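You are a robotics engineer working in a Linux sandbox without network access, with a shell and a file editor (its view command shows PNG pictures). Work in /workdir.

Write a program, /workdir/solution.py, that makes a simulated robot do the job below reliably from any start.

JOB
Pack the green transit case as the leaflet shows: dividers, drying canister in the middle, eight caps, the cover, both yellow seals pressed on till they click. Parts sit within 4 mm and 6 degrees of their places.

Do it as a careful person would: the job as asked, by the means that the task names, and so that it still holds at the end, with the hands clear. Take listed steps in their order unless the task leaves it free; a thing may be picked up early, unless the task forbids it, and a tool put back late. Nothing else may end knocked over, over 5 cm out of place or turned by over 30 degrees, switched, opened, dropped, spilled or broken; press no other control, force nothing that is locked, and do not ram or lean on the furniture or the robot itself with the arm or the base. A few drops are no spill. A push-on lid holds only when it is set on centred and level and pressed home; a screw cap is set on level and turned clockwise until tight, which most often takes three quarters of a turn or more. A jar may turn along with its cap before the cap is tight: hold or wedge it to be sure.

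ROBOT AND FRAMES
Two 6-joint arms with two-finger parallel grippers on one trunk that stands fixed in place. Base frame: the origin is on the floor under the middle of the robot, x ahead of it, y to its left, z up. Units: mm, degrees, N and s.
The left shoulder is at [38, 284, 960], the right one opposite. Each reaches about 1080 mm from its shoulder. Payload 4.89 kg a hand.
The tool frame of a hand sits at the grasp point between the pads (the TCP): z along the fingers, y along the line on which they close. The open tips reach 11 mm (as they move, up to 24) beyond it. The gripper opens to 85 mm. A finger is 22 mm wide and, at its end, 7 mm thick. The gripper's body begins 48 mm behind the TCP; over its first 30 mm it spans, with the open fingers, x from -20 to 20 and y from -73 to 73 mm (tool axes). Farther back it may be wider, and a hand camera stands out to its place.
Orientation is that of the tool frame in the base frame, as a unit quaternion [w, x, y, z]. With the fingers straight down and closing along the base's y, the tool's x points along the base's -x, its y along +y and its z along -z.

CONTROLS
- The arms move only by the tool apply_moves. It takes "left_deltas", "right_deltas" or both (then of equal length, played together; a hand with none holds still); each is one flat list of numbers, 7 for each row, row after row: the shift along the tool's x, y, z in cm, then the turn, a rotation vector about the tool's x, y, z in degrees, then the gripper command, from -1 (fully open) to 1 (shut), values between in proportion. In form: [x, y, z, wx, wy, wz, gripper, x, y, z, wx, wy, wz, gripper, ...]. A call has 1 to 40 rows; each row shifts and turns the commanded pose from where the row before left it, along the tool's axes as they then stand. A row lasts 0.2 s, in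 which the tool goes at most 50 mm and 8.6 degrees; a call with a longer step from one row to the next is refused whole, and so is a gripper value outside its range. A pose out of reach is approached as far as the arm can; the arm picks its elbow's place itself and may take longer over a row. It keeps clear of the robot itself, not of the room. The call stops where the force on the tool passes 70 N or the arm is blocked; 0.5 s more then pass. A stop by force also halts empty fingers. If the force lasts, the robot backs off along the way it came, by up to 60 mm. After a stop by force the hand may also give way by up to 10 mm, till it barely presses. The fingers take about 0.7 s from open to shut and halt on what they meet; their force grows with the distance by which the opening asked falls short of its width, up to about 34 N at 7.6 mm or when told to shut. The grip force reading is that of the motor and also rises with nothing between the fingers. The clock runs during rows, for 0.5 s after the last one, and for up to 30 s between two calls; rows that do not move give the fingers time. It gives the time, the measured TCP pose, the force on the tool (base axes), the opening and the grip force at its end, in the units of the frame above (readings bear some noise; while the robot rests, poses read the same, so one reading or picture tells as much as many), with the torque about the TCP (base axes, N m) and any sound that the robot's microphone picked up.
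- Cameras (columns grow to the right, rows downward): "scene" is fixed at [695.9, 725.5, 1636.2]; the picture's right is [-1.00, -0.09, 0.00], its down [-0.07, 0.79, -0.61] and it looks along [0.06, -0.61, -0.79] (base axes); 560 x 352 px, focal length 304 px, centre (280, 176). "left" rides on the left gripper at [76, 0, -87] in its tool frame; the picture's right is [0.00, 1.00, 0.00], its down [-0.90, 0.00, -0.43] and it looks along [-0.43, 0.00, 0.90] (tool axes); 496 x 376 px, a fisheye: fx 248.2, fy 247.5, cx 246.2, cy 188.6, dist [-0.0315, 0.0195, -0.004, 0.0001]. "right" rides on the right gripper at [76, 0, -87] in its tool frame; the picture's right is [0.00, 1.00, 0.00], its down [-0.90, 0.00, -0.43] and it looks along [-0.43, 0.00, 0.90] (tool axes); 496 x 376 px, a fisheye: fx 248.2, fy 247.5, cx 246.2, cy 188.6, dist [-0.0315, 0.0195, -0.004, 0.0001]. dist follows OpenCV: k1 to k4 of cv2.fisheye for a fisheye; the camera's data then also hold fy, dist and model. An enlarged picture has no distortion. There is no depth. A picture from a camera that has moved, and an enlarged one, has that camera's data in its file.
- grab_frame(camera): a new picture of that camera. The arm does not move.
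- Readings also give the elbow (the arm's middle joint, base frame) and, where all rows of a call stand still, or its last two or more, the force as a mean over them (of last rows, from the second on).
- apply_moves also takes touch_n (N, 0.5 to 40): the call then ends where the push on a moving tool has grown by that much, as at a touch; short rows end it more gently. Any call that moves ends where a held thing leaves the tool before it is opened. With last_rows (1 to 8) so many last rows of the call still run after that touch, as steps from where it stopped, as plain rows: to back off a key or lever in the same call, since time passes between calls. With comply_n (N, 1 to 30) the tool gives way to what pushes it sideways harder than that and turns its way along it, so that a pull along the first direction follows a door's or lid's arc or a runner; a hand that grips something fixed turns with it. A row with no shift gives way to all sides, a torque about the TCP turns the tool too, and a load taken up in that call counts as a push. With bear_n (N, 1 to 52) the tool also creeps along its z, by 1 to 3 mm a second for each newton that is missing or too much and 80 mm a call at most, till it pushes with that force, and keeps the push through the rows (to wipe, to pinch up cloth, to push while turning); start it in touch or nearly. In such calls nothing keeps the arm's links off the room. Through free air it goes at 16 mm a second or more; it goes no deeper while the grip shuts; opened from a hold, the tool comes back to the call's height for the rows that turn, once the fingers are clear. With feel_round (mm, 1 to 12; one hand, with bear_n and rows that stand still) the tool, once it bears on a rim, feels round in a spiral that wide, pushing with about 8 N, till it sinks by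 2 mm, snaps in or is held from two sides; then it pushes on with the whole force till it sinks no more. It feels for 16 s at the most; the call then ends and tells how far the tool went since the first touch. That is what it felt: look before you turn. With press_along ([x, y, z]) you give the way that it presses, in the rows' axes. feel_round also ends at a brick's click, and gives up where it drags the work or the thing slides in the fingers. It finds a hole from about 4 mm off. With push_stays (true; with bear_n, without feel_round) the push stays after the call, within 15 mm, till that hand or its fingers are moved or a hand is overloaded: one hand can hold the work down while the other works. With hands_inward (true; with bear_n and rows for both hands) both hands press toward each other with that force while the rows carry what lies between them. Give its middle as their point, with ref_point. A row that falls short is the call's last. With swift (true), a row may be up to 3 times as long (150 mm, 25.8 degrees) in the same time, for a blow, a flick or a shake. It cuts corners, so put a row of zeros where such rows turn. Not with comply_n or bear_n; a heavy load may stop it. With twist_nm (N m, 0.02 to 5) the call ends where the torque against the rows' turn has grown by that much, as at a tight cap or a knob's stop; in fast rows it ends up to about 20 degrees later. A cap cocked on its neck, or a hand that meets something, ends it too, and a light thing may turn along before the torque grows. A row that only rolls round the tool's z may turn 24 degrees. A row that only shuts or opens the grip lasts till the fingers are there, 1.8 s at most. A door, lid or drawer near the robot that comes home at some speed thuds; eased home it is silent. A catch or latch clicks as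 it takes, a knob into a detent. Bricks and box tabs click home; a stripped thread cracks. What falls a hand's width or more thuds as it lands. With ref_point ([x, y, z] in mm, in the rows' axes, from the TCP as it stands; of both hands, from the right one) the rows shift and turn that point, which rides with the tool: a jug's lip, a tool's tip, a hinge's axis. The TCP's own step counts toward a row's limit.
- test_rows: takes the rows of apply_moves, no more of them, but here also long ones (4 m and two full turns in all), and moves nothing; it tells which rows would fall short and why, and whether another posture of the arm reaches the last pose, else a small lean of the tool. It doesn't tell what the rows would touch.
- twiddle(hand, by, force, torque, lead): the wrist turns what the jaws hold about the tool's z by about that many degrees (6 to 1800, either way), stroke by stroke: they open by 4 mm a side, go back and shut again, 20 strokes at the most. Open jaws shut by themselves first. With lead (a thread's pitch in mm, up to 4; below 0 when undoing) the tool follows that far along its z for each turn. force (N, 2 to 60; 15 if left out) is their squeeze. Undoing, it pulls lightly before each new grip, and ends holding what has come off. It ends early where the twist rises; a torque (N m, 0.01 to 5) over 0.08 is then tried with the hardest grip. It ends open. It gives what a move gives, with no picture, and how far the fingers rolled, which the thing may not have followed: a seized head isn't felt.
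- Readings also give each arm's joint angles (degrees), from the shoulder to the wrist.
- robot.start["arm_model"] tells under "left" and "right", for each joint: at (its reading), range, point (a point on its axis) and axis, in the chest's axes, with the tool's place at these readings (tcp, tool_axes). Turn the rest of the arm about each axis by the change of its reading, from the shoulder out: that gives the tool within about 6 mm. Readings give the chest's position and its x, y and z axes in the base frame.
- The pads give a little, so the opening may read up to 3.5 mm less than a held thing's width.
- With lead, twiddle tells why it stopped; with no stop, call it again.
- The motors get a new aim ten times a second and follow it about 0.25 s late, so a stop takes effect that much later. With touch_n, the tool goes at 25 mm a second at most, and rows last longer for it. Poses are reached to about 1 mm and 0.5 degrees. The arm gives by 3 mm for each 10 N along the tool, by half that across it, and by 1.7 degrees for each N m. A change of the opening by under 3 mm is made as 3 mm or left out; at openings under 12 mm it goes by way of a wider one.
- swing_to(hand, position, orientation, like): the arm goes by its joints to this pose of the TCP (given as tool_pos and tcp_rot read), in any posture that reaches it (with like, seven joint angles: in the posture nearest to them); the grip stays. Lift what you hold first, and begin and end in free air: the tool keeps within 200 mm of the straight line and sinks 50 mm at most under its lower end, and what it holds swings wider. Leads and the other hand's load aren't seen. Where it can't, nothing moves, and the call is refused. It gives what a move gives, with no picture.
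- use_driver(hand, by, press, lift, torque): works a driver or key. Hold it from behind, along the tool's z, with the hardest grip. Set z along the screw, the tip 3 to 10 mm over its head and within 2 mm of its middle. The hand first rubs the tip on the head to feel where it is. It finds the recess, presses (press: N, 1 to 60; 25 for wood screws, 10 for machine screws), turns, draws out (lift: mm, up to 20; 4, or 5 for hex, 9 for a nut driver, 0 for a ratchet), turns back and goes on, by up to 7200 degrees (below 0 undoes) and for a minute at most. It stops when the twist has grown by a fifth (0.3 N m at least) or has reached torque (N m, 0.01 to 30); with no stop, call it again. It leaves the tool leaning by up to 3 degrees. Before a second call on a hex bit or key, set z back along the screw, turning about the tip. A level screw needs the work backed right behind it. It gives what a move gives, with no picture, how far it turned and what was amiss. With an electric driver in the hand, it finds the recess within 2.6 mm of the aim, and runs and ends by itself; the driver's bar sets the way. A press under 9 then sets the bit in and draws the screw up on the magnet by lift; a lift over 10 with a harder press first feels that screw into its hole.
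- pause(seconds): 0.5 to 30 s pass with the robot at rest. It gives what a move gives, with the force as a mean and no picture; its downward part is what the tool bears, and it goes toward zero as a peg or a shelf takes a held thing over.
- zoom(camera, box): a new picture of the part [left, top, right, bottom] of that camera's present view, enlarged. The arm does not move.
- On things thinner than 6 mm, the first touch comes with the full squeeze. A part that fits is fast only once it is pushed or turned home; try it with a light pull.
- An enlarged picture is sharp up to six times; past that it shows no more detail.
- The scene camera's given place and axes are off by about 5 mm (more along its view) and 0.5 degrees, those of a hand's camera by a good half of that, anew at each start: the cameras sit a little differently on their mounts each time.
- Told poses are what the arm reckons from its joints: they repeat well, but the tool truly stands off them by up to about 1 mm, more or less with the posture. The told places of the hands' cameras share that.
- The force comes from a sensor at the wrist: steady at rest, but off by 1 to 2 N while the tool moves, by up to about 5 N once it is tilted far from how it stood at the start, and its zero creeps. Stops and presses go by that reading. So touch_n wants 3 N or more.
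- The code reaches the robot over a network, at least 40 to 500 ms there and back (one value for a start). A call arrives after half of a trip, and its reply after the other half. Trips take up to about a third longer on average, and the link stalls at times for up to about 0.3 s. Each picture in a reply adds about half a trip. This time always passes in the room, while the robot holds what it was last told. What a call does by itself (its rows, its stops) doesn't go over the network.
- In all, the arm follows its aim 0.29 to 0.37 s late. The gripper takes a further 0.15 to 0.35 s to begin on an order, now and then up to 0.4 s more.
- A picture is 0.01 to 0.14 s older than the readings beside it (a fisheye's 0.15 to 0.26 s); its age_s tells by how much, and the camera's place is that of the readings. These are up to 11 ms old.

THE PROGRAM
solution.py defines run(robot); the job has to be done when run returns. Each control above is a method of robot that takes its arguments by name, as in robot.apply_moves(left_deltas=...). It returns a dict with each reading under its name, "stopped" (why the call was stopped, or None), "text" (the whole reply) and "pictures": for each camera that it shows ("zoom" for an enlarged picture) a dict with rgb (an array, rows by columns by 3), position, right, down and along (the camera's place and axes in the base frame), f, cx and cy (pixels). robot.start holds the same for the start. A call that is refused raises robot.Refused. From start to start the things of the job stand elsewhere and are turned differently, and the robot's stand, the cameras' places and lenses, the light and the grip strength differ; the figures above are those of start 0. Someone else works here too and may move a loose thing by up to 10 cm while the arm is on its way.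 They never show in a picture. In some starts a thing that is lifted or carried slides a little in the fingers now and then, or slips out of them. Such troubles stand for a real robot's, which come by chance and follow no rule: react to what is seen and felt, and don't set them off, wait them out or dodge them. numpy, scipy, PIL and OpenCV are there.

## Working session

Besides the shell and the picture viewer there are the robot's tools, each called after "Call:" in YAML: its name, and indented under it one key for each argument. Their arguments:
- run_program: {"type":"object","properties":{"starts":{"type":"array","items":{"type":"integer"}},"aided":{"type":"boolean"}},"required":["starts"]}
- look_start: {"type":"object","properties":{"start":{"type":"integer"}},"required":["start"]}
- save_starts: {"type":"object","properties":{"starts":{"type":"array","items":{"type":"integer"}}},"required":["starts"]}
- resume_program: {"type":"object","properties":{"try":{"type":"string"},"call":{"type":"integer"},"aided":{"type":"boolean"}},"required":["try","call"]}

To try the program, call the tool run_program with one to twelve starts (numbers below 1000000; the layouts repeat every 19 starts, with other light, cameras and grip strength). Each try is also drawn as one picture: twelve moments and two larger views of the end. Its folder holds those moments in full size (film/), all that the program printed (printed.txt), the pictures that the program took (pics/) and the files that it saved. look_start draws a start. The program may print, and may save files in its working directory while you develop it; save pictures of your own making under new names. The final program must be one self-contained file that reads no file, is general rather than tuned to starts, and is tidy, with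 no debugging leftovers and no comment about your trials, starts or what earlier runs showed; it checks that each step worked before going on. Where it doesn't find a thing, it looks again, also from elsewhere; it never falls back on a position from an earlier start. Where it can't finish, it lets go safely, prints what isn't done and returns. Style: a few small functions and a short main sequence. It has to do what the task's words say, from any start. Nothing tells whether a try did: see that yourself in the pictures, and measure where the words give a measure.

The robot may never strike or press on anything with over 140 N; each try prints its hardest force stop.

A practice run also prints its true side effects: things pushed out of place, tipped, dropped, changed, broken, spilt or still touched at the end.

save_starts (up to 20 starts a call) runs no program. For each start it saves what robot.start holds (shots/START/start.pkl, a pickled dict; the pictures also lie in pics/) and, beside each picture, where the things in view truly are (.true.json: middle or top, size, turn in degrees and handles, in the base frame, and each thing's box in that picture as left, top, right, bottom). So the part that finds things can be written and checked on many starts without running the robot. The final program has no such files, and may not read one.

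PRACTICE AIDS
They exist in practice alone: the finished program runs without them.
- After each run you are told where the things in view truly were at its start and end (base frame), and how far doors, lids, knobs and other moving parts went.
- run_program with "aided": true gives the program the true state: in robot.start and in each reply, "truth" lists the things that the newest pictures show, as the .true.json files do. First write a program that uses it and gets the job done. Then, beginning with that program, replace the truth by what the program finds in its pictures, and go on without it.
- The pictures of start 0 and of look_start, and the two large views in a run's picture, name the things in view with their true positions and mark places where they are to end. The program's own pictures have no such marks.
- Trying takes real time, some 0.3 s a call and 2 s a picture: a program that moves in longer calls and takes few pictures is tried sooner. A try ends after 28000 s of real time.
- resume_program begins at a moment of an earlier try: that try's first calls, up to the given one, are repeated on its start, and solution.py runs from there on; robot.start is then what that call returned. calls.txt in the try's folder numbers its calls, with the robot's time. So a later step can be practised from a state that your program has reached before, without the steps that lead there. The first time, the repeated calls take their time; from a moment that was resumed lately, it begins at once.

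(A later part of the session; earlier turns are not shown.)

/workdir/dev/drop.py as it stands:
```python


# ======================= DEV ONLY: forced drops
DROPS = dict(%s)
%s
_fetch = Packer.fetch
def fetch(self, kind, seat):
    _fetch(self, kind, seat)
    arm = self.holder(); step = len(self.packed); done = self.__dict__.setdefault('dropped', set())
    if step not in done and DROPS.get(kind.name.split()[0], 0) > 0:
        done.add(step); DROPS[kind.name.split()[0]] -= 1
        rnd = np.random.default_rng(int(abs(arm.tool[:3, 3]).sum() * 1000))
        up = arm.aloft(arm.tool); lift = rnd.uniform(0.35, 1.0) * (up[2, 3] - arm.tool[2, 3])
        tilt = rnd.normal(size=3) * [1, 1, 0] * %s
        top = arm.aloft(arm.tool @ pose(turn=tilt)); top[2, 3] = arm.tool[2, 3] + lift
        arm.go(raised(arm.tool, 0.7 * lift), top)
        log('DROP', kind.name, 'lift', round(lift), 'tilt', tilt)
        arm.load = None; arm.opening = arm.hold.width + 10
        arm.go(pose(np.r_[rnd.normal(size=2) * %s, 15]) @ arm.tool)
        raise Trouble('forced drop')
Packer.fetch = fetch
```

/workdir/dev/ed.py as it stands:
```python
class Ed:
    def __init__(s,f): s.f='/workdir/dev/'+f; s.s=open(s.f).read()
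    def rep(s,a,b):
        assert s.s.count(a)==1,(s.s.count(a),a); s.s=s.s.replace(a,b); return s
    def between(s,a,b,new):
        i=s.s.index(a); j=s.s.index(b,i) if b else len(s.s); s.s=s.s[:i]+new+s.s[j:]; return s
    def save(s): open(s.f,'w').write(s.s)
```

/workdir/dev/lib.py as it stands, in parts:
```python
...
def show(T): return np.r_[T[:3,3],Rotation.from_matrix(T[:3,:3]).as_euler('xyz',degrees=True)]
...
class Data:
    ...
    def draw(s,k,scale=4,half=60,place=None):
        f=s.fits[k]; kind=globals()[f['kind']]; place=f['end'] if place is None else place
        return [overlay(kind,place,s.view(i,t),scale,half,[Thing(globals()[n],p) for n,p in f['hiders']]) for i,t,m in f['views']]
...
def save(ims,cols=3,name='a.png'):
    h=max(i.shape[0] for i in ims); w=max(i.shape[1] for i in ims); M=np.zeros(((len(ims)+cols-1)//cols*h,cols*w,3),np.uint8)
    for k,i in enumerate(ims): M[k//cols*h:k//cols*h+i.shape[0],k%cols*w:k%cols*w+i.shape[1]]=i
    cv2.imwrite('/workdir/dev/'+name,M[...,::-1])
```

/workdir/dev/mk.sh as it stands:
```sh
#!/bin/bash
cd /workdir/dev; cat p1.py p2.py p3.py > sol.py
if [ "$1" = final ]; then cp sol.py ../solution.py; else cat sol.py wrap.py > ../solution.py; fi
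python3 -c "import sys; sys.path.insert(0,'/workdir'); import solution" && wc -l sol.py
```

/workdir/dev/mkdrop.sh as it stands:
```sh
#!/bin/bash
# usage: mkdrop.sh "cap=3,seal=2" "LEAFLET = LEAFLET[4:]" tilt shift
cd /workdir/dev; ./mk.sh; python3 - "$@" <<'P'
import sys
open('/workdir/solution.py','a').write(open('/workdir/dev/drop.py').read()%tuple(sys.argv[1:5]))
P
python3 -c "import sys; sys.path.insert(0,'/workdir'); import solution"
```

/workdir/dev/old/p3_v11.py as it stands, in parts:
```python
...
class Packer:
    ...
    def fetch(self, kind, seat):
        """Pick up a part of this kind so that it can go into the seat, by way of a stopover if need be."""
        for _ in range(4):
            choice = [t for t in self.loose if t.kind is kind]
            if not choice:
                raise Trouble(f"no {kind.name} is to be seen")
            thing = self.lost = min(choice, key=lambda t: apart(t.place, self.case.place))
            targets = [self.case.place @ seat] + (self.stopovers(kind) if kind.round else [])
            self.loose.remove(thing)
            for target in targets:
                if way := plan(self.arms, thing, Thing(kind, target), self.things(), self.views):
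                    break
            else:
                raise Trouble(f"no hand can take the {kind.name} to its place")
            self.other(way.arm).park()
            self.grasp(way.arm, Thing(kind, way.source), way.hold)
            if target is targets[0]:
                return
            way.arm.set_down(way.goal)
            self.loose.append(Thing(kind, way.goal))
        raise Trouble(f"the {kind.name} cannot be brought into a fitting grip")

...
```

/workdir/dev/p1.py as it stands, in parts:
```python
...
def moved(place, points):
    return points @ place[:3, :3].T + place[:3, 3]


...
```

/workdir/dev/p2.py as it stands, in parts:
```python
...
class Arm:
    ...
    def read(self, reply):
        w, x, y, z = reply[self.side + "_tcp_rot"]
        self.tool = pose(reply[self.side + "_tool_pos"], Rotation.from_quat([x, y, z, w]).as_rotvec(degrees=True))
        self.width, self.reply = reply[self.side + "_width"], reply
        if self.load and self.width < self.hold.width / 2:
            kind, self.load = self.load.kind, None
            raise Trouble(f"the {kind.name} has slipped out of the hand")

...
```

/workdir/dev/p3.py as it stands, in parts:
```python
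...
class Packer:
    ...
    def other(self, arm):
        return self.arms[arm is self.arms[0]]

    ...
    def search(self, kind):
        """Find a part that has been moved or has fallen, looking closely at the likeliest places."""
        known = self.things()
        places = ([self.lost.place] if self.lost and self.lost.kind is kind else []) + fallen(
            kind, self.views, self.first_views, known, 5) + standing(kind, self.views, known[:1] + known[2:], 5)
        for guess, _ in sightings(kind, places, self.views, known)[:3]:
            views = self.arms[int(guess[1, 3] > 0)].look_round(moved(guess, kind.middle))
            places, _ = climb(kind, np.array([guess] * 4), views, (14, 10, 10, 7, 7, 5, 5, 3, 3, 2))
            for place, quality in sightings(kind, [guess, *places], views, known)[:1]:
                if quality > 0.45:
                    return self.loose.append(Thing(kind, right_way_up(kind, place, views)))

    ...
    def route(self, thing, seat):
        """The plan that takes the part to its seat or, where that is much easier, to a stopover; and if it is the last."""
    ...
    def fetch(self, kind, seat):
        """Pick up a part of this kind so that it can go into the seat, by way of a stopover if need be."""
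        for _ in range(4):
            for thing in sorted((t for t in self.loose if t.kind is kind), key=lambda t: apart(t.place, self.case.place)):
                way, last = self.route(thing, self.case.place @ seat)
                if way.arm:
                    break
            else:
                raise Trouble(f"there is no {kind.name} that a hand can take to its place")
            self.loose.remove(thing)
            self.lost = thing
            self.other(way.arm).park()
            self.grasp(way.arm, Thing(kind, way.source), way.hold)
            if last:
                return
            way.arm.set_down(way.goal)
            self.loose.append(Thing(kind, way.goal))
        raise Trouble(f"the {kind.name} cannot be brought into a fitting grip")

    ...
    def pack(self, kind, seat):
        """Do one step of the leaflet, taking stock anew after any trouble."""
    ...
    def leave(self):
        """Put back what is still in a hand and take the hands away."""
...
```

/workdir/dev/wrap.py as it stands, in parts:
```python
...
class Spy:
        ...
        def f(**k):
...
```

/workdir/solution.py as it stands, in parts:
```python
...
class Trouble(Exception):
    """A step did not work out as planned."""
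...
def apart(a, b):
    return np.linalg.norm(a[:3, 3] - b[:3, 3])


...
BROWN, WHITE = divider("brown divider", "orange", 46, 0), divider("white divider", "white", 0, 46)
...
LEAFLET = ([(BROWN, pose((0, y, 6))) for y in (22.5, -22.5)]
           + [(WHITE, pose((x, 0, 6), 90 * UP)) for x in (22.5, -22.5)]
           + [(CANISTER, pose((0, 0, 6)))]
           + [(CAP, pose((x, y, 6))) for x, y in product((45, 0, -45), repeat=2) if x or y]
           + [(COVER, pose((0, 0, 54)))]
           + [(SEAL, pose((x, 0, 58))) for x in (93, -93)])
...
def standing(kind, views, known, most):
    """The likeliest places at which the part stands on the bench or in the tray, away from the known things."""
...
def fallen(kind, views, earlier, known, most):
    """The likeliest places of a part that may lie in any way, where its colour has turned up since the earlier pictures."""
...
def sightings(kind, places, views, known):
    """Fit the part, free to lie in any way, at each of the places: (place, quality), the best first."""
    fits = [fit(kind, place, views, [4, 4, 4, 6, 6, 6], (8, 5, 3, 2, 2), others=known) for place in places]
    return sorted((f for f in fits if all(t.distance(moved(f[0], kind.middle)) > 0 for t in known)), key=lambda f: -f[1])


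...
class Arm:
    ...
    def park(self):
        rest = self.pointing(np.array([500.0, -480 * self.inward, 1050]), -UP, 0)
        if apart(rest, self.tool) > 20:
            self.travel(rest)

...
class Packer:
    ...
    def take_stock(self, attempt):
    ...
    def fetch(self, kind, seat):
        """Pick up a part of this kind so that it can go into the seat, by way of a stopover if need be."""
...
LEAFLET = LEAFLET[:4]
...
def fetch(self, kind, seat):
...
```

```bash
cd /workdir/dev; ./mkdrop.sh "brown=2,white=2" "LEAFLET = LEAFLET[:4]" 2 8; cat >> ../solution.py <<'E'
def _run(robot):
    p = Packer(robot); p.take_stock(0); R = int(abs(robot.start['left_tool_pos'][0]) * 10) % 4
    order = [[BROWN, WHITE], [WHITE, BROWN]][R % 2]
    for kind in order:
        try: p.fetch(kind, [s for k, s in LEAFLET if k is kind][0])
        except Trouble as t: print(t)
        p.take_stock(1)
E
```

```text
984 sol.py
```

Call:
run_program:
  starts: [0,2,5,9]
  aided: true

```text
start 0: the program ran to its end; ended at 250 s after 89 calls; force stops 0; side effects: tc divider3 is still touched; picture: runs/015_start0/film.png
truly, at the start (base frame, mm): transit case middle [791.0, -23.0, 775.0], turned 77.0 degrees; brown divider middle [658.0, 175.0, 767.0], turned -90.0 degrees; brown divider middle [703.0, 175.0, 767.0], turned -90.0 degrees; white divider middle [748.0, 175.0, 767.0], turned -90.0 degrees; white divider middle [792.0, 175.0, 767.0], turned -90.0 degrees; white-banded cap middle [659.0, -20.0, 779.0], turned 171.0 degrees; white-banded cap middle [631.0, -134.0, 779.0], turned -77.0 degrees; white-banded cap middle [892.0, -448.0, 779.0], turned -19.0 degrees; white-banded cap middle [649.0, -472.0, 779.0], turned 95.0 degrees;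 white-banded cap middle [846.0, -362.0, 779.0], turned -23.0 degrees; white-banded cap middle [792.0, -272.0, 785.0], turned -90.0 degrees; white-banded cap middle [1006.0, -311.0, 779.0], turned 44.0 degrees; white-banded cap middle [925.0, -245.0, 779.0], turned -126.0 degrees; drying canister middle [659.0, -357.0, 778.0], turned 6.0 degrees; transit case cover middle [735.0, 427.0, 770.0], turned 106.0 degrees; yellow seal middle [915.0, -134.0, 749.0], turned -173.0 degrees
truly, at the end (base frame, mm): transit case middle [791.0, -23.0, 775.0], turned 77.0 degrees; brown divider middle [658.0, 175.0, 767.0], turned -90.0 degrees; brown divider middle [702.0, 168.0, 767.0], turned -90.0 degrees; white divider middle [748.0, 175.0, 767.0], turned -90.0 degrees; white divider middle [500.0, 479.0, 1025.0], turned 26.0 degrees; white-banded cap middle [659.0, -20.0, 779.0], turned 171.0 degrees; white-banded cap middle [631.0, -134.0, 779.0], turned -77.0 degrees; white-banded cap middle [892.0, -448.0, 779.0], turned -19.0 degrees; white-banded cap middle [649.0, -472.0, 779.0], turned 95.0 degrees; white-banded cap middle [846.0, -362.0, 779.0], turned -23.0 degrees; white-banded cap middle [792.0, -272.0, 785.0], turned -90.0 degrees; white-banded cap middle [1006.0, -311.0, 779.0], turned 44.0 degrees; white-banded cap middle [925.0, -245.0, 779.0], turned -126.0 degrees; drying canister middle [659.0, -357.0, 778.0], turned 6.0 degrees; transit case cover middle [735.0, 427.0, 770.0], turned 106.0 degrees; yellow seal middle [915.0, -134.0, 749.0], turned -173.0 degrees
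forced drop

start 2: the program ran to its end; ended at 269 s after 89 calls; force stops 0; side effects: tc divider3 is still touched; picture: runs/015_start2/film.png
truly, at the start (base frame, mm): transit case middle [856.0, -99.0, 775.0], turned -92.0 degrees; brown divider middle [708.0, 125.0, 767.0], turned -90.0 degrees; brown divider middle [752.0, 125.0, 767.0], turned -90.0 degrees; white divider middle [797.0, 125.0, 767.0], turned -90.0 degrees; white divider middle [842.0, 125.0, 767.0], turned -90.0 degrees; white-banded cap middle [646.0, -283.0, 779.0], turned -32.0 degrees; white-banded cap middle [723.0, -85.0, 779.0], turned 36.0 degrees; white-banded cap middle [852.0, -476.0, 779.0], turned 81.0 degrees; white-banded cap middle [719.0, -509.0, 779.0], turned 112.0 degrees; white-banded cap middle [740.0, -402.0, 779.0], turned -17.0 degrees; white-banded cap middle [994.0, -429.0, 779.0], turned -178.0 degrees; white-banded cap middle [1015.0, -18.0, 779.0], turned -113.0 degrees; white-banded cap middle [907.0, -260.0, 785.0], turned -174.0 degrees; drying canister middle [1017.0, -219.0, 778.0], turned 149.0 degrees; transit case cover middle [844.0, 354.0, 770.0], turned -60.0 degrees; yellow seal middle [911.0, -418.0, 749.0], turned -10.0 degrees
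truly, at the end (base frame, mm): transit case middle [856.0, -99.0, 775.0], turned -92.0 degrees; brown divider middle [706.0, 125.0, 767.0], turned -90.0 degrees; brown divider middle [732.0, 128.0, 757.0], turned -90.0 degrees; white divider middle [797.0, 125.0, 767.0], turned -90.0 degrees; white divider middle [497.0, 479.0, 1024.0], turned 25.0 degrees; white-banded cap middle [646.0, -283.0, 779.0], turned -32.0 degrees; white-banded cap middle [723.0, -85.0, 779.0], turned 36.0 degrees; white-banded cap middle [852.0, -476.0, 779.0], turned 81.0 degrees; white-banded cap middle [719.0, -509.0, 779.0], turned 112.0 degrees; white-banded cap middle [740.0, -402.0, 779.0], turned -17.0 degrees; white-banded cap middle [994.0, -429.0, 779.0], turned -178.0 degrees; white-banded cap middle [1015.0, -18.0, 779.0], turned -113.0 degrees; white-banded cap middle [907.0, -260.0, 785.0], turned -174.0 degrees; drying canister middle [1017.0, -219.0, 778.0], turned 149.0 degrees; transit case cover middle [844.0, 354.0, 770.0], turned -60.0 degrees; yellow seal middle [911.0, -418.0, 749.0], turned -10.0 degrees
forced drop

start 5: the program ran to its end; ended at 249 s after 89 calls; force stops 0; side effects: tc divider3 is still touched; picture: runs/015_start5/film.png
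truly, at the start (base frame, mm): transit case middle [849.0, -86.0, 775.0], turned -83.0 degrees; brown divider middle [707.0, 125.0, 767.0], turned -90.0 degrees; brown divider middle [752.0, 125.0, 767.0], turned -90.0 degrees; white divider middle [797.0, 125.0, 767.0], turned -90.0 degrees; white divider middle [842.0, 125.0, 767.0], turned -90.0 degrees; white-banded cap middle [658.0, -260.0, 779.0], turned 18.0 degrees; white-banded cap middle [714.0, -414.0, 779.0], turned 30.0 degrees; white-banded cap middle [720.0, -33.0, 779.0], turned 62.0 degrees; white-banded cap middle [977.0, -371.0, 779.0], turned 145.0 degrees; white-banded cap middle [842.0, -259.0, 785.0], turned -90.0 degrees; white-banded cap middle [851.0, -421.0, 779.0], turned -75.0 degrees; white-banded cap middle [965.0, -286.0, 779.0], turned 107.0 degrees; white-banded cap middle [984.0, -75.0, 779.0], turned -55.0 degrees; drying canister middle [916.0, -479.0, 778.0], turned -104.0 degrees; transit case cover middle [816.0, 306.0, 770.0], turned -175.0 degrees; yellow seal middle [723.0, 29.0, 749.0], turned 91.0 degrees
truly, at the end (base frame, mm): transit case middle [849.0, -86.0, 775.0], turned -83.0 degrees; brown divider middle [707.0, 125.0, 767.0], turned -90.0 degrees; brown divider middle [774.0, 124.0, 757.0], turned -90.0 degrees; white divider middle [800.0, 125.0, 767.0], turned -90.0 degrees; white divider middle [498.0, 479.0, 1017.0], turned 25.0 degrees; white-banded cap middle [658.0, -260.0, 779.0], turned 18.0 degrees; white-banded cap middle [714.0, -414.0, 779.0], turned 30.0 degrees; white-banded cap middle [720.0, -33.0, 779.0], turned 62.0 degrees; white-banded cap middle [977.0, -371.0, 779.0], turned 145.0 degrees; white-banded cap middle [842.0, -259.0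, 785.0], turned -90.0 degrees; white-banded cap middle [851.0, -421.0, 779.0], turned -75.0 degrees; white-banded cap middle [965.0, -286.0, 779.0], turned 107.0 degrees; white-banded cap middle [984.0, -75.0, 779.0], turned -55.0 degrees; drying canister middle [916.0, -479.0, 778.0], turned -104.0 degrees; transit case cover middle [816.0, 306.0, 770.0], turned -175.0 degrees; yellow seal middle [723.0, 29.0, 749.0], turned 91.0 degrees
forced drop

start 9: the program ran to its end; ended at 249 s after 89 calls; force stops 0; side effects: tc divider3 is still touched; picture: runs/015_start9/film.png
truly, at the start (base frame, mm): transit case middle [821.0, -98.0, 775.0], turned -88.0 degrees; brown divider middle [658.0, 125.0, 767.0], turned -90.0 degrees; brown divider middle [703.0, 125.0, 767.0], turned -90.0 degrees; white divider middle [748.0, 125.0, 767.0], turned -90.0 degrees; white divider middle [792.0, 125.0, 767.0], turned -90.0 degrees; white-banded cap middle [665.0, -402.0, 779.0], turned -35.0 degrees; white-banded cap middle [698.0, -143.0, 779.0], turned -134.0 degrees; white-banded cap middle [664.0, -548.0, 779.0], turned -133.0 degrees; white-banded cap middle [802.0, -413.0, 779.0], turned 143.0 degrees; white-banded cap middle [808.0, -257.0, 785.0], turned -90.0 degrees; white-banded cap middle [808.0, -320.0, 785.0], turned -90.0 degrees; white-banded cap middle [1036.0, -296.0, 779.0], turned 143.0 degrees; white-banded cap middle [940.0, -433.0, 779.0], turned -142.0 degrees; drying canister middle [873.0, -500.0, 778.0], turned -164.0 degrees; transit case cover middle [809.0, 382.0, 770.0], turned 26.0 degrees; yellow seal middle [813.0, -515.0, 749.0], turned 107.0 degrees
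truly, at the end (base frame, mm): transit case middle [821.0, -98.0, 775.0], turned -88.0 degrees; brown divider middle [658.0, 125.0, 767.0], turned -90.0 degrees; brown divider middle [696.0, 133.0, 779.0], turned -90.0 degrees; white divider middle [748.0, 125.0, 767.0], turned -90.0 degrees; white divider middle [499.0, 479.0, 1024.0], turned 25.0 degrees; white-banded cap middle [665.0, -402.0, 779.0], turned -35.0 degrees; white-banded cap middle [698.0, -143.0, 779.0], turned -134.0 degrees; white-banded cap middle [664.0, -548.0, 779.0], turned -133.0 degrees; white-banded cap middle [802.0, -413.0, 779.0], turned 143.0 degrees; white-banded cap middle [808.0, -257.0, 785.0], turned -90.0 degrees; white-banded cap middle [808.0, -320.0, 785.0], turned -90.0 degrees; white-banded cap middle [1036.0, -296.0, 779.0], turned 143.0 degrees; white-banded cap middle [940.0, -433.0, 779.0], turned -142.0 degrees; drying canister middle [873.0, -500.0, 778.0], turned -164.0 degrees; transit case cover middle [809.0, 382.0, 770.0], turned 26.0 degrees; yellow seal middle [813.0, -515.0, 749.0], turned 107.0 degrees
forced drop
```

```bash
cd /workdir/runs; for s in 0 2 5 9; do grep -E "DROP|SEARCH|fit#.*divider \[[0-9]+, [0-9]+, " 015_start$s/log.txt | cut -c1-170; done; cd ../dev; python3 - <<'E'
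exec(open('/workdir/dev/lib.py').read())
ims=[]
for s in (0,2,5,9):
    D=Data('015_start%d'%s); f=max([f for f in D.fits if f['kind']=='BROWN' and len(f['views'])==4],key=lambda f:f['q']); k=[i for i,g in enumerate(D.fits) if g is f][0]
    ims+=D.draw(k,2,90)[:3]
save(ims,6)
E
```

```text
42 t125 DROP brown divider lift 78 tilt [ 1.4 -1.7 -0. ]
58 t160 SEARCH brown divider truth [([658.0, 175.0, 767.0], -90.0, 0), ([702.0, 168.0, 767.0], -90.0, 0)]
67 t202   fit#91 brown divider [23, 24, 25, 26] q0.53 d [ 5.1  0.7  0.2 -7.8  5.  -8.6] yaw-89.7 err [ 164.4 -408.8    5. ] yaw -90.0 tilt 0
67 t202   fit#92 brown divider [23, 24, 25, 26] q0.54 d [ 4.2 -4.  -5.   2.   0.3 -3.2] yaw-89.7 err [ 164.5 -408.8    5.2] yaw -90.0 tilt 0
67 t202   fit#93 brown divider [23, 24, 25, 26] q0.53 d [ 1.3 -3.3 -1.7  1.4  2.4 -2.6] yaw-89.6 err [ 164.5 -408.8    5.1] yaw -90.0 tilt 0
67 t202   fit#94 brown divider [23, 24, 25, 26] q0.53 d [ 0.3  3.2  3.7  1.5  2.1 -1.8] yaw-89.6 err [ 164.5 -408.8    5.1] yaw -90.0 tilt 0
67 t202   fit#95 brown divider [23, 24, 25, 26] q0.53 d [ 2.6  3.3  0.5 -2.1  2.5 -5.3] yaw-89.7 err [ 164.5 -408.8    5.1] yaw -90.0 tilt 0
67 t202 SEARCH found [ 843.6 -240.9  774.5  -95.9    0.7  -89.7]err [ 164.5 -408.8    5.2] yaw -90.0 tilt 0
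42 t134 DROP brown divider lift 67 tilt [ 3.7 -2.3  0. ]
58 t172 SEARCH brown divider truth [([706.0, 125.0, 767.0], -90.0, 4), ([732.0, 128.0, 757.0], -90.0, 90)]
67 t216   fit#91 brown divider [23, 24, 25, 26] q0.99 d [-0.1 -1.8  0.3  0.   0.5 -0.8] yaw-89.3 err [-0.1  0.8 -0. ] yaw -90.0 tilt 90
67 t216   fit#92 brown divider [23, 24, 25, 26] q0.99 d [ 3.5 -3.6 -2.5 -6.9  2.3 -8.5] yaw-89.3 err [-0.1  0.8 -0.1] yaw -90.0 tilt 90
67 t216   fit#93 brown divider [23, 24, 25, 26] q0.99 d [ 4.2 -3.3 -3.6  0.6  1.  -6.3] yaw-89.3 err [-0.1  0.8 -0. ] yaw -90.0 tilt 90
67 t216   fit#94 brown divider [23, 24, 25, 26] q0.99 d [ 2.4 -3.9 -3.5 -1.6  3.3 -9.8] yaw-89.3 err [-0.1  0.8 -0. ] yaw -90.0 tilt 90
67 t216   fit#95 brown divider [23, 24, 25, 26] q0.99 d [-3.5 -0.7 -1.4 -1.7  2.2 -5.6] yaw-89.4 err [-0.1  0.8 -0.1] yaw -90.0 tilt 90
67 t216 SEARCH found [754.9 129.  757.2  90.5   0.6 -89.3]err [-0.1  0.8 -0. ] yaw -90.0 tilt 90
42 t125 DROP brown divider lift 119 tilt [-3.6  1.3 -0. ]
58 t159 SEARCH brown divider truth [([707.0, 125.0, 767.0], -90.0, 0), ([774.0, 124.0, 757.0], -90.0, 90)]
67 t202   fit#91 brown divider [23, 24, 25, 26] q0.88 d [ 0.1  2.  -0.6  8.   0.1  0.5] yaw90.3 err [-1.1 -0.8  0.6] yaw -90.0 tilt 90
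67 t202   fit#92 brown divider [23, 24, 25, 26] q0.88 d [ 1.3  3.2  1.   1.5  2.  -0.7] yaw90.3 err [-1.1 -0.8  0.6] yaw -90.0 tilt 90
67 t202   fit#93 brown divider [23, 24, 25, 26] q0.88 d [ 1.9 -0.3  1.2 -0.7  1.4 -0.3] yaw90.3 err [-1.2 -0.8  0.6] yaw -90.0 tilt 90
67 t202   fit#94 brown divider [23, 24, 25, 26] q0.88 d [ 0.7 -0.1  1.8  4.1  2.8  3.8] yaw90.3 err [-1.1 -0.8  0.6] yaw -90.0 tilt 90
67 t202   fit#95 brown divider [23, 24, 25, 26] q0.88 d [ 0.6  0.1  1.5 -0.2  1.9 -0.8] yaw90.3 err [-1.2 -0.8  0.6] yaw -90.0 tilt 90
67 t202 SEARCH found [749.9 123.1 756.3  86.7  -0.6  90.3]err [-1.2 -0.8  0.6] yaw -90.0 tilt 90
42 t125 DROP brown divider lift 71 tilt [ 0.7  1.1 -0. ]
58 t159 SEARCH brown divider truth [([658.0, 125.0, 767.0], -90.0, 0), ([696.0, 133.0, 779.0], -90.0, 0)]
67 t201   fit#91 brown divider [23, 24, 25, 26] q0.49 d [ 2.9  3.4 -1.3 -8.4  1.4 -3.4] yaw-90.1 err [ 187.3 -422.1   -6. ] yaw -90.0 tilt 0
67 t201   fit#92 brown divider [23, 24, 25, 26] q0.49 d [ 0.3 -3.2 -3.3 -2.3 -0.1  0.2] yaw-90.1 err [ 187.3 -422.1   -5.8] yaw -90.0 tilt 0
67 t201   fit#93 brown divider [23, 24, 25, 26] q0.49 d [ 0.3  4.1  0.6 -1.4  3.1  1.4] yaw-90.1 err [ 187.3 -422.1   -5.9] yaw -90.0 tilt 0
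67 t201   fit#94 brown divider [23, 24, 25, 26] q0.49 d [-1.9  0.7  1.3 -2.2  3.4 -0.4] yaw-90.2 err [ 187.3 -422.1   -5.8] yaw -90.0 tilt 0
67 t201   fit#95 brown divider [23, 24, 25, 26] q0.49 d [-0.5 -2.7  0.4 -2.   1.1  6.4] yaw-90.0 err [ 187.3 -422.1   -5.9] yaw -90.0 tilt 0
67 t201 SEARCH found [ 860.6 -289.1  776.8  -99.3    0.5  -90.1]err [ 187.3 -422.1   -5.9] yaw -90.0 tilt 0
```

View /workdir/dev/a.png

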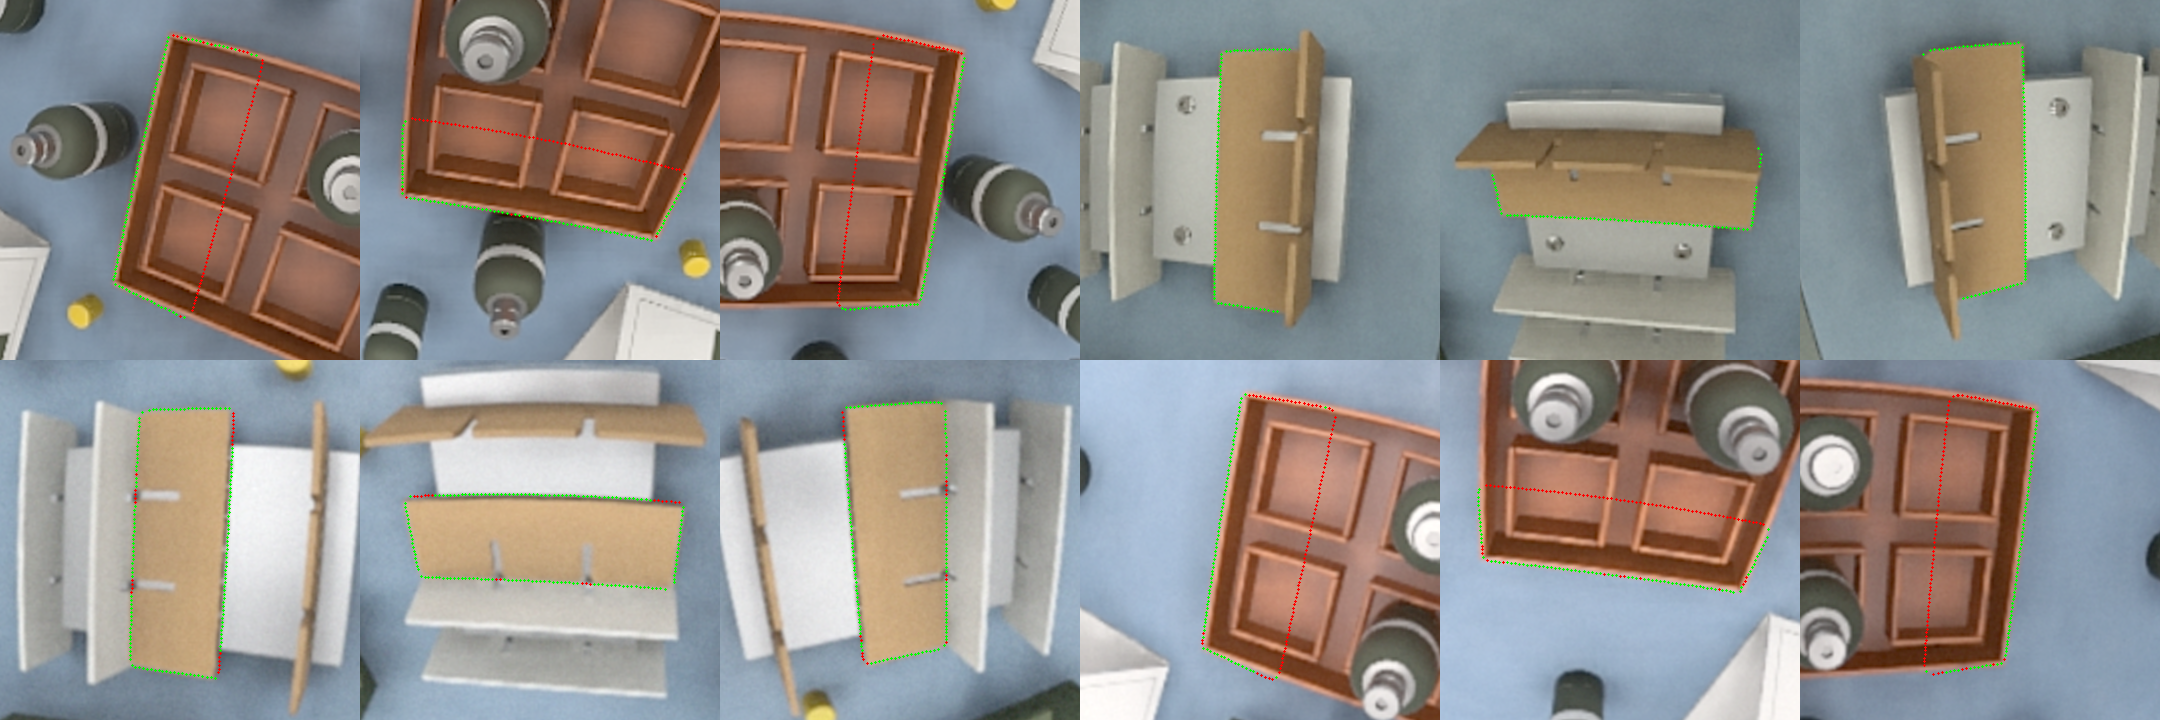

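```bash
cd /workdir/dev; python3 - <<'E'
exec(open('/workdir/dev/lib.py').read())
ims=[]
for s in (0,9):
    D=Data('015_start%d'%s); L=[(i,f) for i,f in enumerate(D.fits) if f['kind']=='BROWN' and len(f['views'])==6]
    for i,f in L: print(s,i,'q%.2f'%f['q'],moved(f['start'],BROWN.middle).round(),moved(f['end'],BROWN.middle).round(),show(f['end'])[3:].round())
    ims+=D.draw(L[0][0],4,45)
save(ims,6)
E
```

```text
0 80 q0.21 [703. 175. 767.] [703. 171. 767.] [  2.   1. -90.]
0 81 q0.34 [ 863. -198.  800.] [ 864. -204.  802.] [113.  49.  63.]
0 82 q0.49 [ 866. -231.  783.] [ 867. -234.  768.] [ 92.  -8. -95.]
0 83 q0.34 [ 848. -186.  812.] [ 853. -201.  803.] [68. 55. 58.]
0 84 q0.27 [ 831. -183.  791.] [ 823. -185.  774.] [43. -6. -4.]
0 85 q0.39 [ 853. -213.  809.] [ 857. -220.  794.] [ 103.  -35. -106.]
0 86 q0.39 [ 840. -176.  763.] [ 827. -177.  763.] [ 8.  0. -0.]
0 87 q0.25 [ 656. -184.  763.] [ 655. -179.  759.] [ 2. -4.  5.]
0 88 q0.34 [ 680. -184.  763.] [ 692. -178.  761.] [ 5. -3.  2.]
0 89 q0.46 [ 728. -296.  763.] [ 717. -303.  744.] [ 6. -0.  1.]
0 90 q0.43 [ 680. -296.  763.] [ 689. -303.  743.] [ -7.   0. 180.]
9 80 q0.22 [704. 126. 767.] [696. 129. 768.] [  2.  -1. -90.]
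9 81 q0.40 [ 888. -270.  780.] [ 889. -275.  778.] [ -0. -14. -96.]
9 82 q0.46 [ 659. -284.  771.] [ 661. -280.  766.] [140. -15. -87.]
9 83 q0.22 [ 846. -237.  798.] [ 831. -233.  786.] [ 34. -25. -17.]
9 84 q0.43 [ 874. -261.  795.] [ 874. -269.  785.] [  96.  -32. -105.]
9 85 q0.50 [ 880. -289.  774.] [ 882. -286.  766.] [ 90.  -3. -92.]
9 86 q0.10 [ 696. -240.  763.] [ 704. -234.  759.] [-0.  7. 30.]
9 87 q0.23 [ 672. -232.  763.] [ 669. -227.  757.] [ 1. -6.  5.]
9 88 q0.08 [ 680. -256.  763.] [ 687. -252.  762.] [ 2.  6. 54.]
9 89 q0.35 [ 744. -232.  763.] [ 737. -224.  761.] [ -4.   0. 180.]
9 90 q0.30 [ 864. -232.  763.] [ 864. -228.  763.] [15.  1. -0.]
```

View /workdir/dev/a.png

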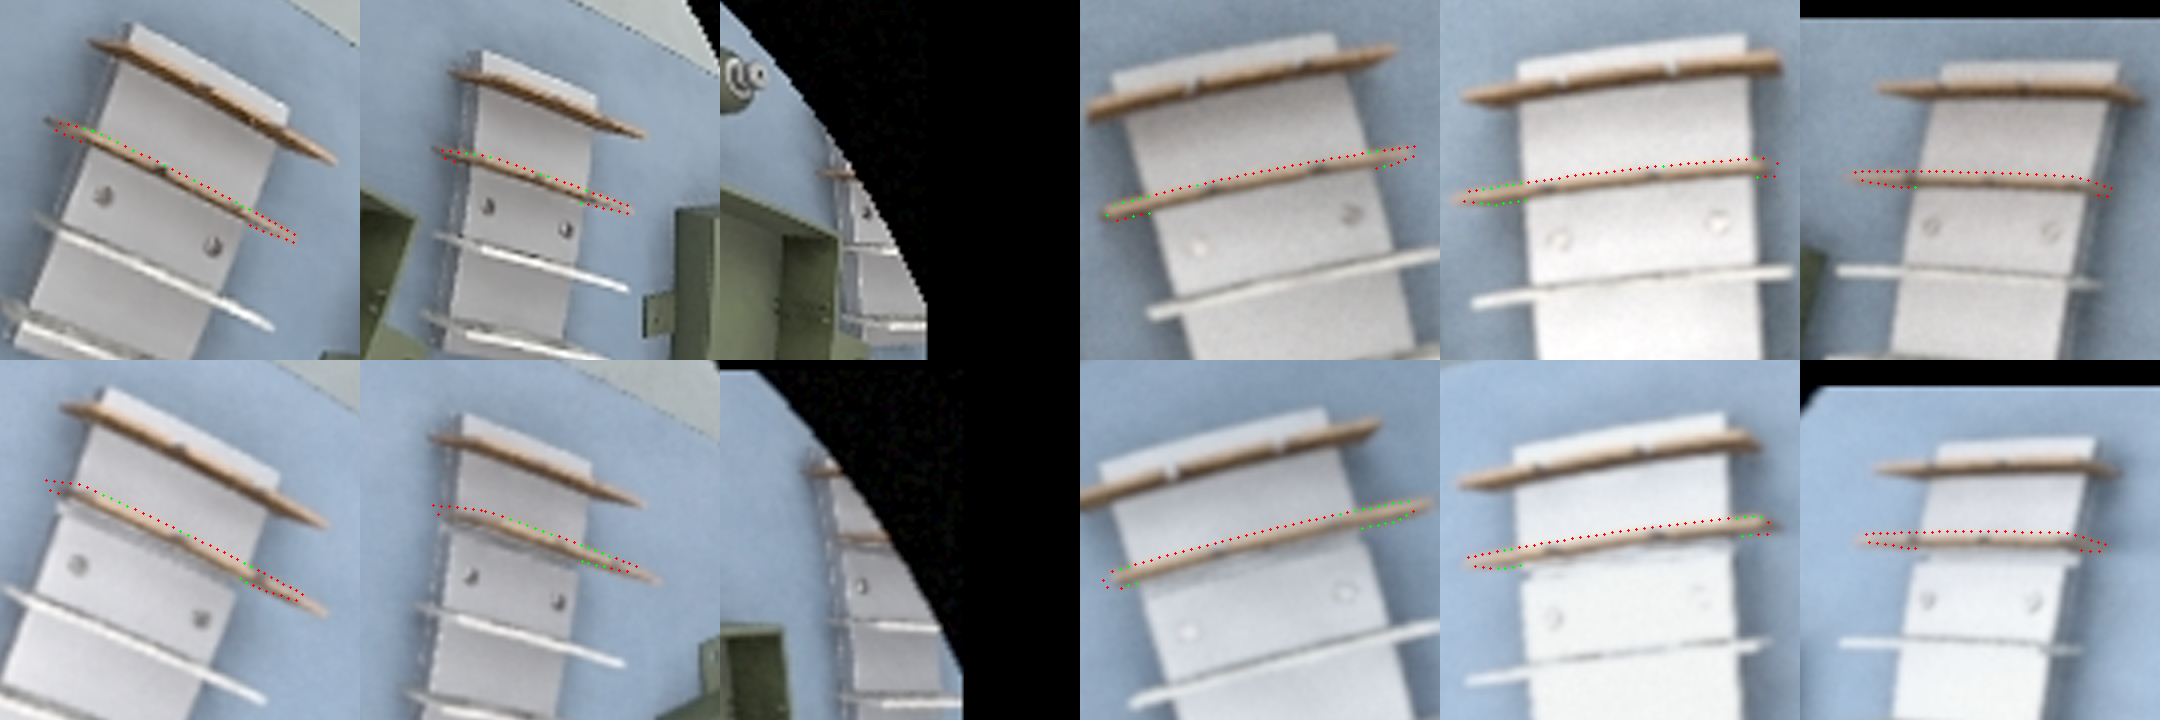

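```bash
cd /workdir/dev; python3 - <<'E'
from ed import Ed
e=Ed('p3.py')
e.between('''        places = ([self.lost.place]''','''            views = self.arms[int(guess''','''        places = fallen(kind, self.views, self.first_views, known, 5) + standing(kind, self.views, known[:1] + known[2:], 5)
        guesses = sightings(kind, places, self.views, known)[:2]
        if self.lost and self.lost.kind is kind:
            guesses.insert(sum(quality > 0.55 for _, quality in guesses), (self.lost.place, None))
        for guess, _ in guesses:
''')
e.rep("if quality > 0.45:\n                    return self.loose","if quality > (0.45 if kind.round else 0.6):\n                    return self.loose")
e.between('''            for thing in sorted((t for t in self.loose''','''            self.other(way.arm).park()''','''            choice = [t for t in self.loose if t.kind is kind]
            if not choice:
                raise Trouble(f"no {kind.name} is to be seen")
            for self.lost in sorted(choice, key=lambda t: apart(t.place, self.case.place)):
                way, last = self.route(self.lost, self.case.place @ seat)
                if way.arm:
                    break
            self.loose.remove(self.lost)
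            if not way.arm:
                raise Trouble(f"no hand can take the {kind.name} to its place")
''')
e.save()
E
./mkdrop.sh "cover=1,seal=2" "" 8 10; cat >> ../solution.py <<'E'
def _run(robot):
    p = Packer(robot); p.take_stock(0); p.packed = LEAFLET[:13]
    for kind, seat in LEAFLET[13:]:
        if not p.pack(kind, seat): break
    p.leave(); print(len(p.packed))
E
```

```text
988 sol.py
```

Call:
run_program:
  starts: [15,23,13]
  aided: true

```text
start 15: the program ran to its end; ended at 984 s after 350 calls; force stops 0; side effects: none; picture: runs/016_start15/film.png
truly, at the start (base frame, mm): transit case middle [894.0, -30.0, 775.0], turned 105.0 degrees; brown divider middle [707.0, 175.0, 767.0], turned -90.0 degrees; brown divider middle [752.0, 175.0, 767.0], turned -90.0 degrees; white divider middle [797.0, 175.0, 767.0], turned -90.0 degrees; white divider middle [842.0, 175.0, 767.0], turned -90.0 degrees; white-banded cap middle [758.0, -75.0, 779.0], turned 134.0 degrees; white-banded cap middle [702.0, 41.0, 779.0], turned 173.0 degrees; white-banded cap middle [678.0, -26.0, 779.0], turned -50.0 degrees; white-banded cap middle [731.0, -440.0, 779.0], turned 8.0 degrees; white-banded cap middle [825.0, -207.0, 785.0], turned -89.0 degrees; white-banded cap middle [989.0, -437.0, 779.0], turned 140.0 degrees; white-banded cap middle [1016.0, -286.0, 779.0], turned 154.0 degrees; white-banded cap middle [890.0, -268.0, 785.0], turned -89.0 degrees; drying canister middle [760.0, -352.0, 778.0], turned 30.0 degrees; transit case cover middle [894.0, 381.0, 770.0], turned -159.0 degrees; yellow seal middle [922.0, -398.0, 749.0], turned 175.0 degrees
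truly, at the end (base frame, mm): transit case middle [892.0, -31.0, 775.0], turned 107.0 degrees; brown divider middle [707.0, 175.0, 767.0], turned -90.0 degrees; brown divider middle [752.0, 175.0, 767.0], turned -90.0 degrees; white divider middle [797.0, 175.0, 767.0], turned -90.0 degrees; white divider middle [842.0, 175.0, 767.0], turned -90.0 degrees; white-banded cap middle [758.0, -75.0, 779.0], turned 134.0 degrees; white-banded cap middle [702.0, 41.0, 779.0], turned 173.0 degrees; white-banded cap middle [678.0, -26.0, 779.0], turned -50.0 degrees; white-banded cap middle [731.0, -440.0, 779.0], turned 8.0 degrees; white-banded cap middle [826.0, -207.0, 785.0], turned -89.0 degrees; white-banded cap middle [989.0, -437.0, 779.0], turned 140.0 degrees; white-banded cap middle [1016.0, -286.0, 779.0], turned 154.0 degrees; white-banded cap middle [890.0, -269.0, 785.0], turned -89.0 degrees; drying canister middle [760.0, -352.0, 778.0], turned 30.0 degrees; transit case cover middle [893.0, -31.0, 824.0], turned 107.0 degrees; yellow seal middle [919.0, -120.0, 807.0], turned 35.0 degrees
Trying again: forced drop.
Trying again: forced drop.
Trying again: forced drop.
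Trying again: the hand touched something on its way down to the seal.
Trying again: the hand touched something on its way down to the seal.
Trying again: the hand touched something on its way down to the seal.
Trying again: the seal is not home.
16

start 23: the program ran to its end; ended at 878 s after 298 calls; force stops 0; side effects: none; picture: runs/016_start23/film.png
truly, at the start (base frame, mm): transit case middle [892.0, -47.0, 775.0], turned -88.0 degrees; brown divider middle [758.0, 175.0, 767.0], turned -90.0 degrees; brown divider middle [802.0, 175.0, 767.0], turned -90.0 degrees; white divider middle [847.0, 175.0, 767.0], turned -90.0 degrees; white divider middle [892.0, 175.0, 767.0], turned -90.0 degrees; white-banded cap middle [750.0, -126.0, 779.0], turned 53.0 degrees; white-banded cap middle [757.0, -418.0, 779.0], turned 134.0 degrees; white-banded cap middle [867.0, -379.0, 779.0], turned 17.0 degrees; white-banded cap middle [946.0, -357.0, 779.0], turned 114.0 degrees; white-banded cap middle [892.0, -208.0, 785.0], turned -90.0 degrees; white-banded cap middle [1056.0, -250.0, 779.0], turned 166.0 degrees; white-banded cap middle [972.0, 100.0, 779.0], turned 89.0 degrees; white-banded cap middle [1029.0, -96.0, 779.0], turned -90.0 degrees; drying canister middle [859.0, -491.0, 778.0], turned 7.0 degrees; transit case cover middle [944.0, 407.0, 770.0], turned -177.0 degrees; yellow seal middle [747.0, -46.0, 749.0], turned 115.0 degrees
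truly, at the end (base frame, mm): transit case middle [892.0, -47.0, 775.0], turned -88.0 degrees; brown divider middle [758.0, 175.0, 767.0], turned -90.0 degrees; brown divider middle [802.0, 175.0, 767.0], turned -90.0 degrees; white divider middle [847.0, 175.0, 767.0], turned -90.0 degrees; white divider middle [892.0, 175.0, 767.0], turned -90.0 degrees; white-banded cap middle [750.0, -126.0, 779.0], turned 53.0 degrees; white-banded cap middle [757.0, -418.0, 779.0], turned 134.0 degrees; white-banded cap middle [867.0, -379.0, 779.0], turned 17.0 degrees; white-banded cap middle [946.0, -357.0, 779.0], turned 114.0 degrees; white-banded cap middle [892.0, -208.0, 785.0], turned -90.0 degrees; white-banded cap middle [1056.0, -250.0, 779.0], turned 166.0 degrees; white-banded cap middle [972.0, 100.0, 779.0], turned 89.0 degrees; white-banded cap middle [1029.0, -96.0, 779.0], turned -90.0 degrees; drying canister middle [859.0, -491.0, 778.0], turned 7.0 degrees; transit case cover middle [892.0, -47.0, 824.0], turned 92.0 degrees; yellow seal middle [891.0, -126.0, 807.0], turned -151.0 degrees
Trying again: forced drop.
Trying again: forced drop.
Trying again: the fingers did not close on the seal.
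Trying again: the seal is not where it was.
Trying again: no hand can take the seal to its place.
Trying again: forced drop.
16

start 13: the program ran to its end; ended at 1234 s after 384 calls; force stops 0; side effects: none; picture: runs/016_start13/film.png
truly, at the start (base frame, mm): transit case middle [811.0, -5.0, 775.0], turned -168.0 degrees; brown divider middle [658.0, 175.0, 767.0], turned -90.0 degrees; brown divider middle [703.0, 175.0, 767.0], turned -90.0 degrees; white divider middle [748.0, 175.0, 767.0], turned -90.0 degrees; white divider middle [793.0, 175.0, 767.0], turned -90.0 degrees; white-banded cap middle [651.0, -78.0, 779.0], turned 60.0 degrees; white-banded cap middle [608.0, -208.0, 779.0], turned 110.0 degrees; white-banded cap middle [937.0, -227.0, 779.0], turned 17.0 degrees; white-banded cap middle [932.0, -405.0, 779.0], turned -122.0 degrees; white-banded cap middle [832.0, -437.0, 779.0], turned -162.0 degrees; white-banded cap middle [792.0, -272.0, 785.0], turned -90.0 degrees; white-banded cap middle [906.0, -139.0, 779.0], turned 149.0 degrees; white-banded cap middle [945.0, -319.0, 779.0], turned -176.0 degrees; drying canister middle [661.0, -430.0, 778.0], turned 26.0 degrees; transit case cover middle [794.0, 333.0, 770.0], turned 3.0 degrees; yellow seal middle [753.0, -434.0, 749.0], turned 167.0 degrees
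truly, at the end (base frame, mm): transit case middle [812.0, -4.0, 775.0], turned -169.0 degrees; brown divider middle [658.0, 175.0, 767.0], turned -90.0 degrees; brown divider middle [703.0, 175.0, 767.0], turned -90.0 degrees; white divider middle [748.0, 175.0, 767.0], turned -90.0 degrees; white divider middle [793.0, 175.0, 767.0], turned -90.0 degrees; white-banded cap middle [651.0, -78.0, 779.0], turned 60.0 degrees; white-banded cap middle [608.0, -208.0, 779.0], turned 110.0 degrees; white-banded cap middle [937.0, -227.0, 779.0], turned 17.0 degrees; white-banded cap middle [932.0, -405.0, 779.0], turned -122.0 degrees; white-banded cap middle [832.0, -437.0, 779.0], turned -162.0 degrees; white-banded cap middle [792.0, -272.0, 785.0], turned -90.0 degrees; white-banded cap middle [906.0, -139.0, 779.0], turned 149.0 degrees; white-banded cap middle [945.0, -319.0, 779.0], turned -176.0 degrees; drying canister middle [661.0, -430.0, 778.0], turned 26.0 degrees; transit case cover middle [812.0, -3.0, 824.0], turned 11.0 degrees; yellow seal middle [753.0, -434.0, 749.0], turned 167.0 degrees
Trying again: forced drop.
Trying again: forced drop.
Trying again: the seal is not home.
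Trying again: the seal does not go into its place.
Trying again: the seal does not go into its place.
Trying again: the seal does not go into its place.
Trying again: the seal does not go into its place.
14
```

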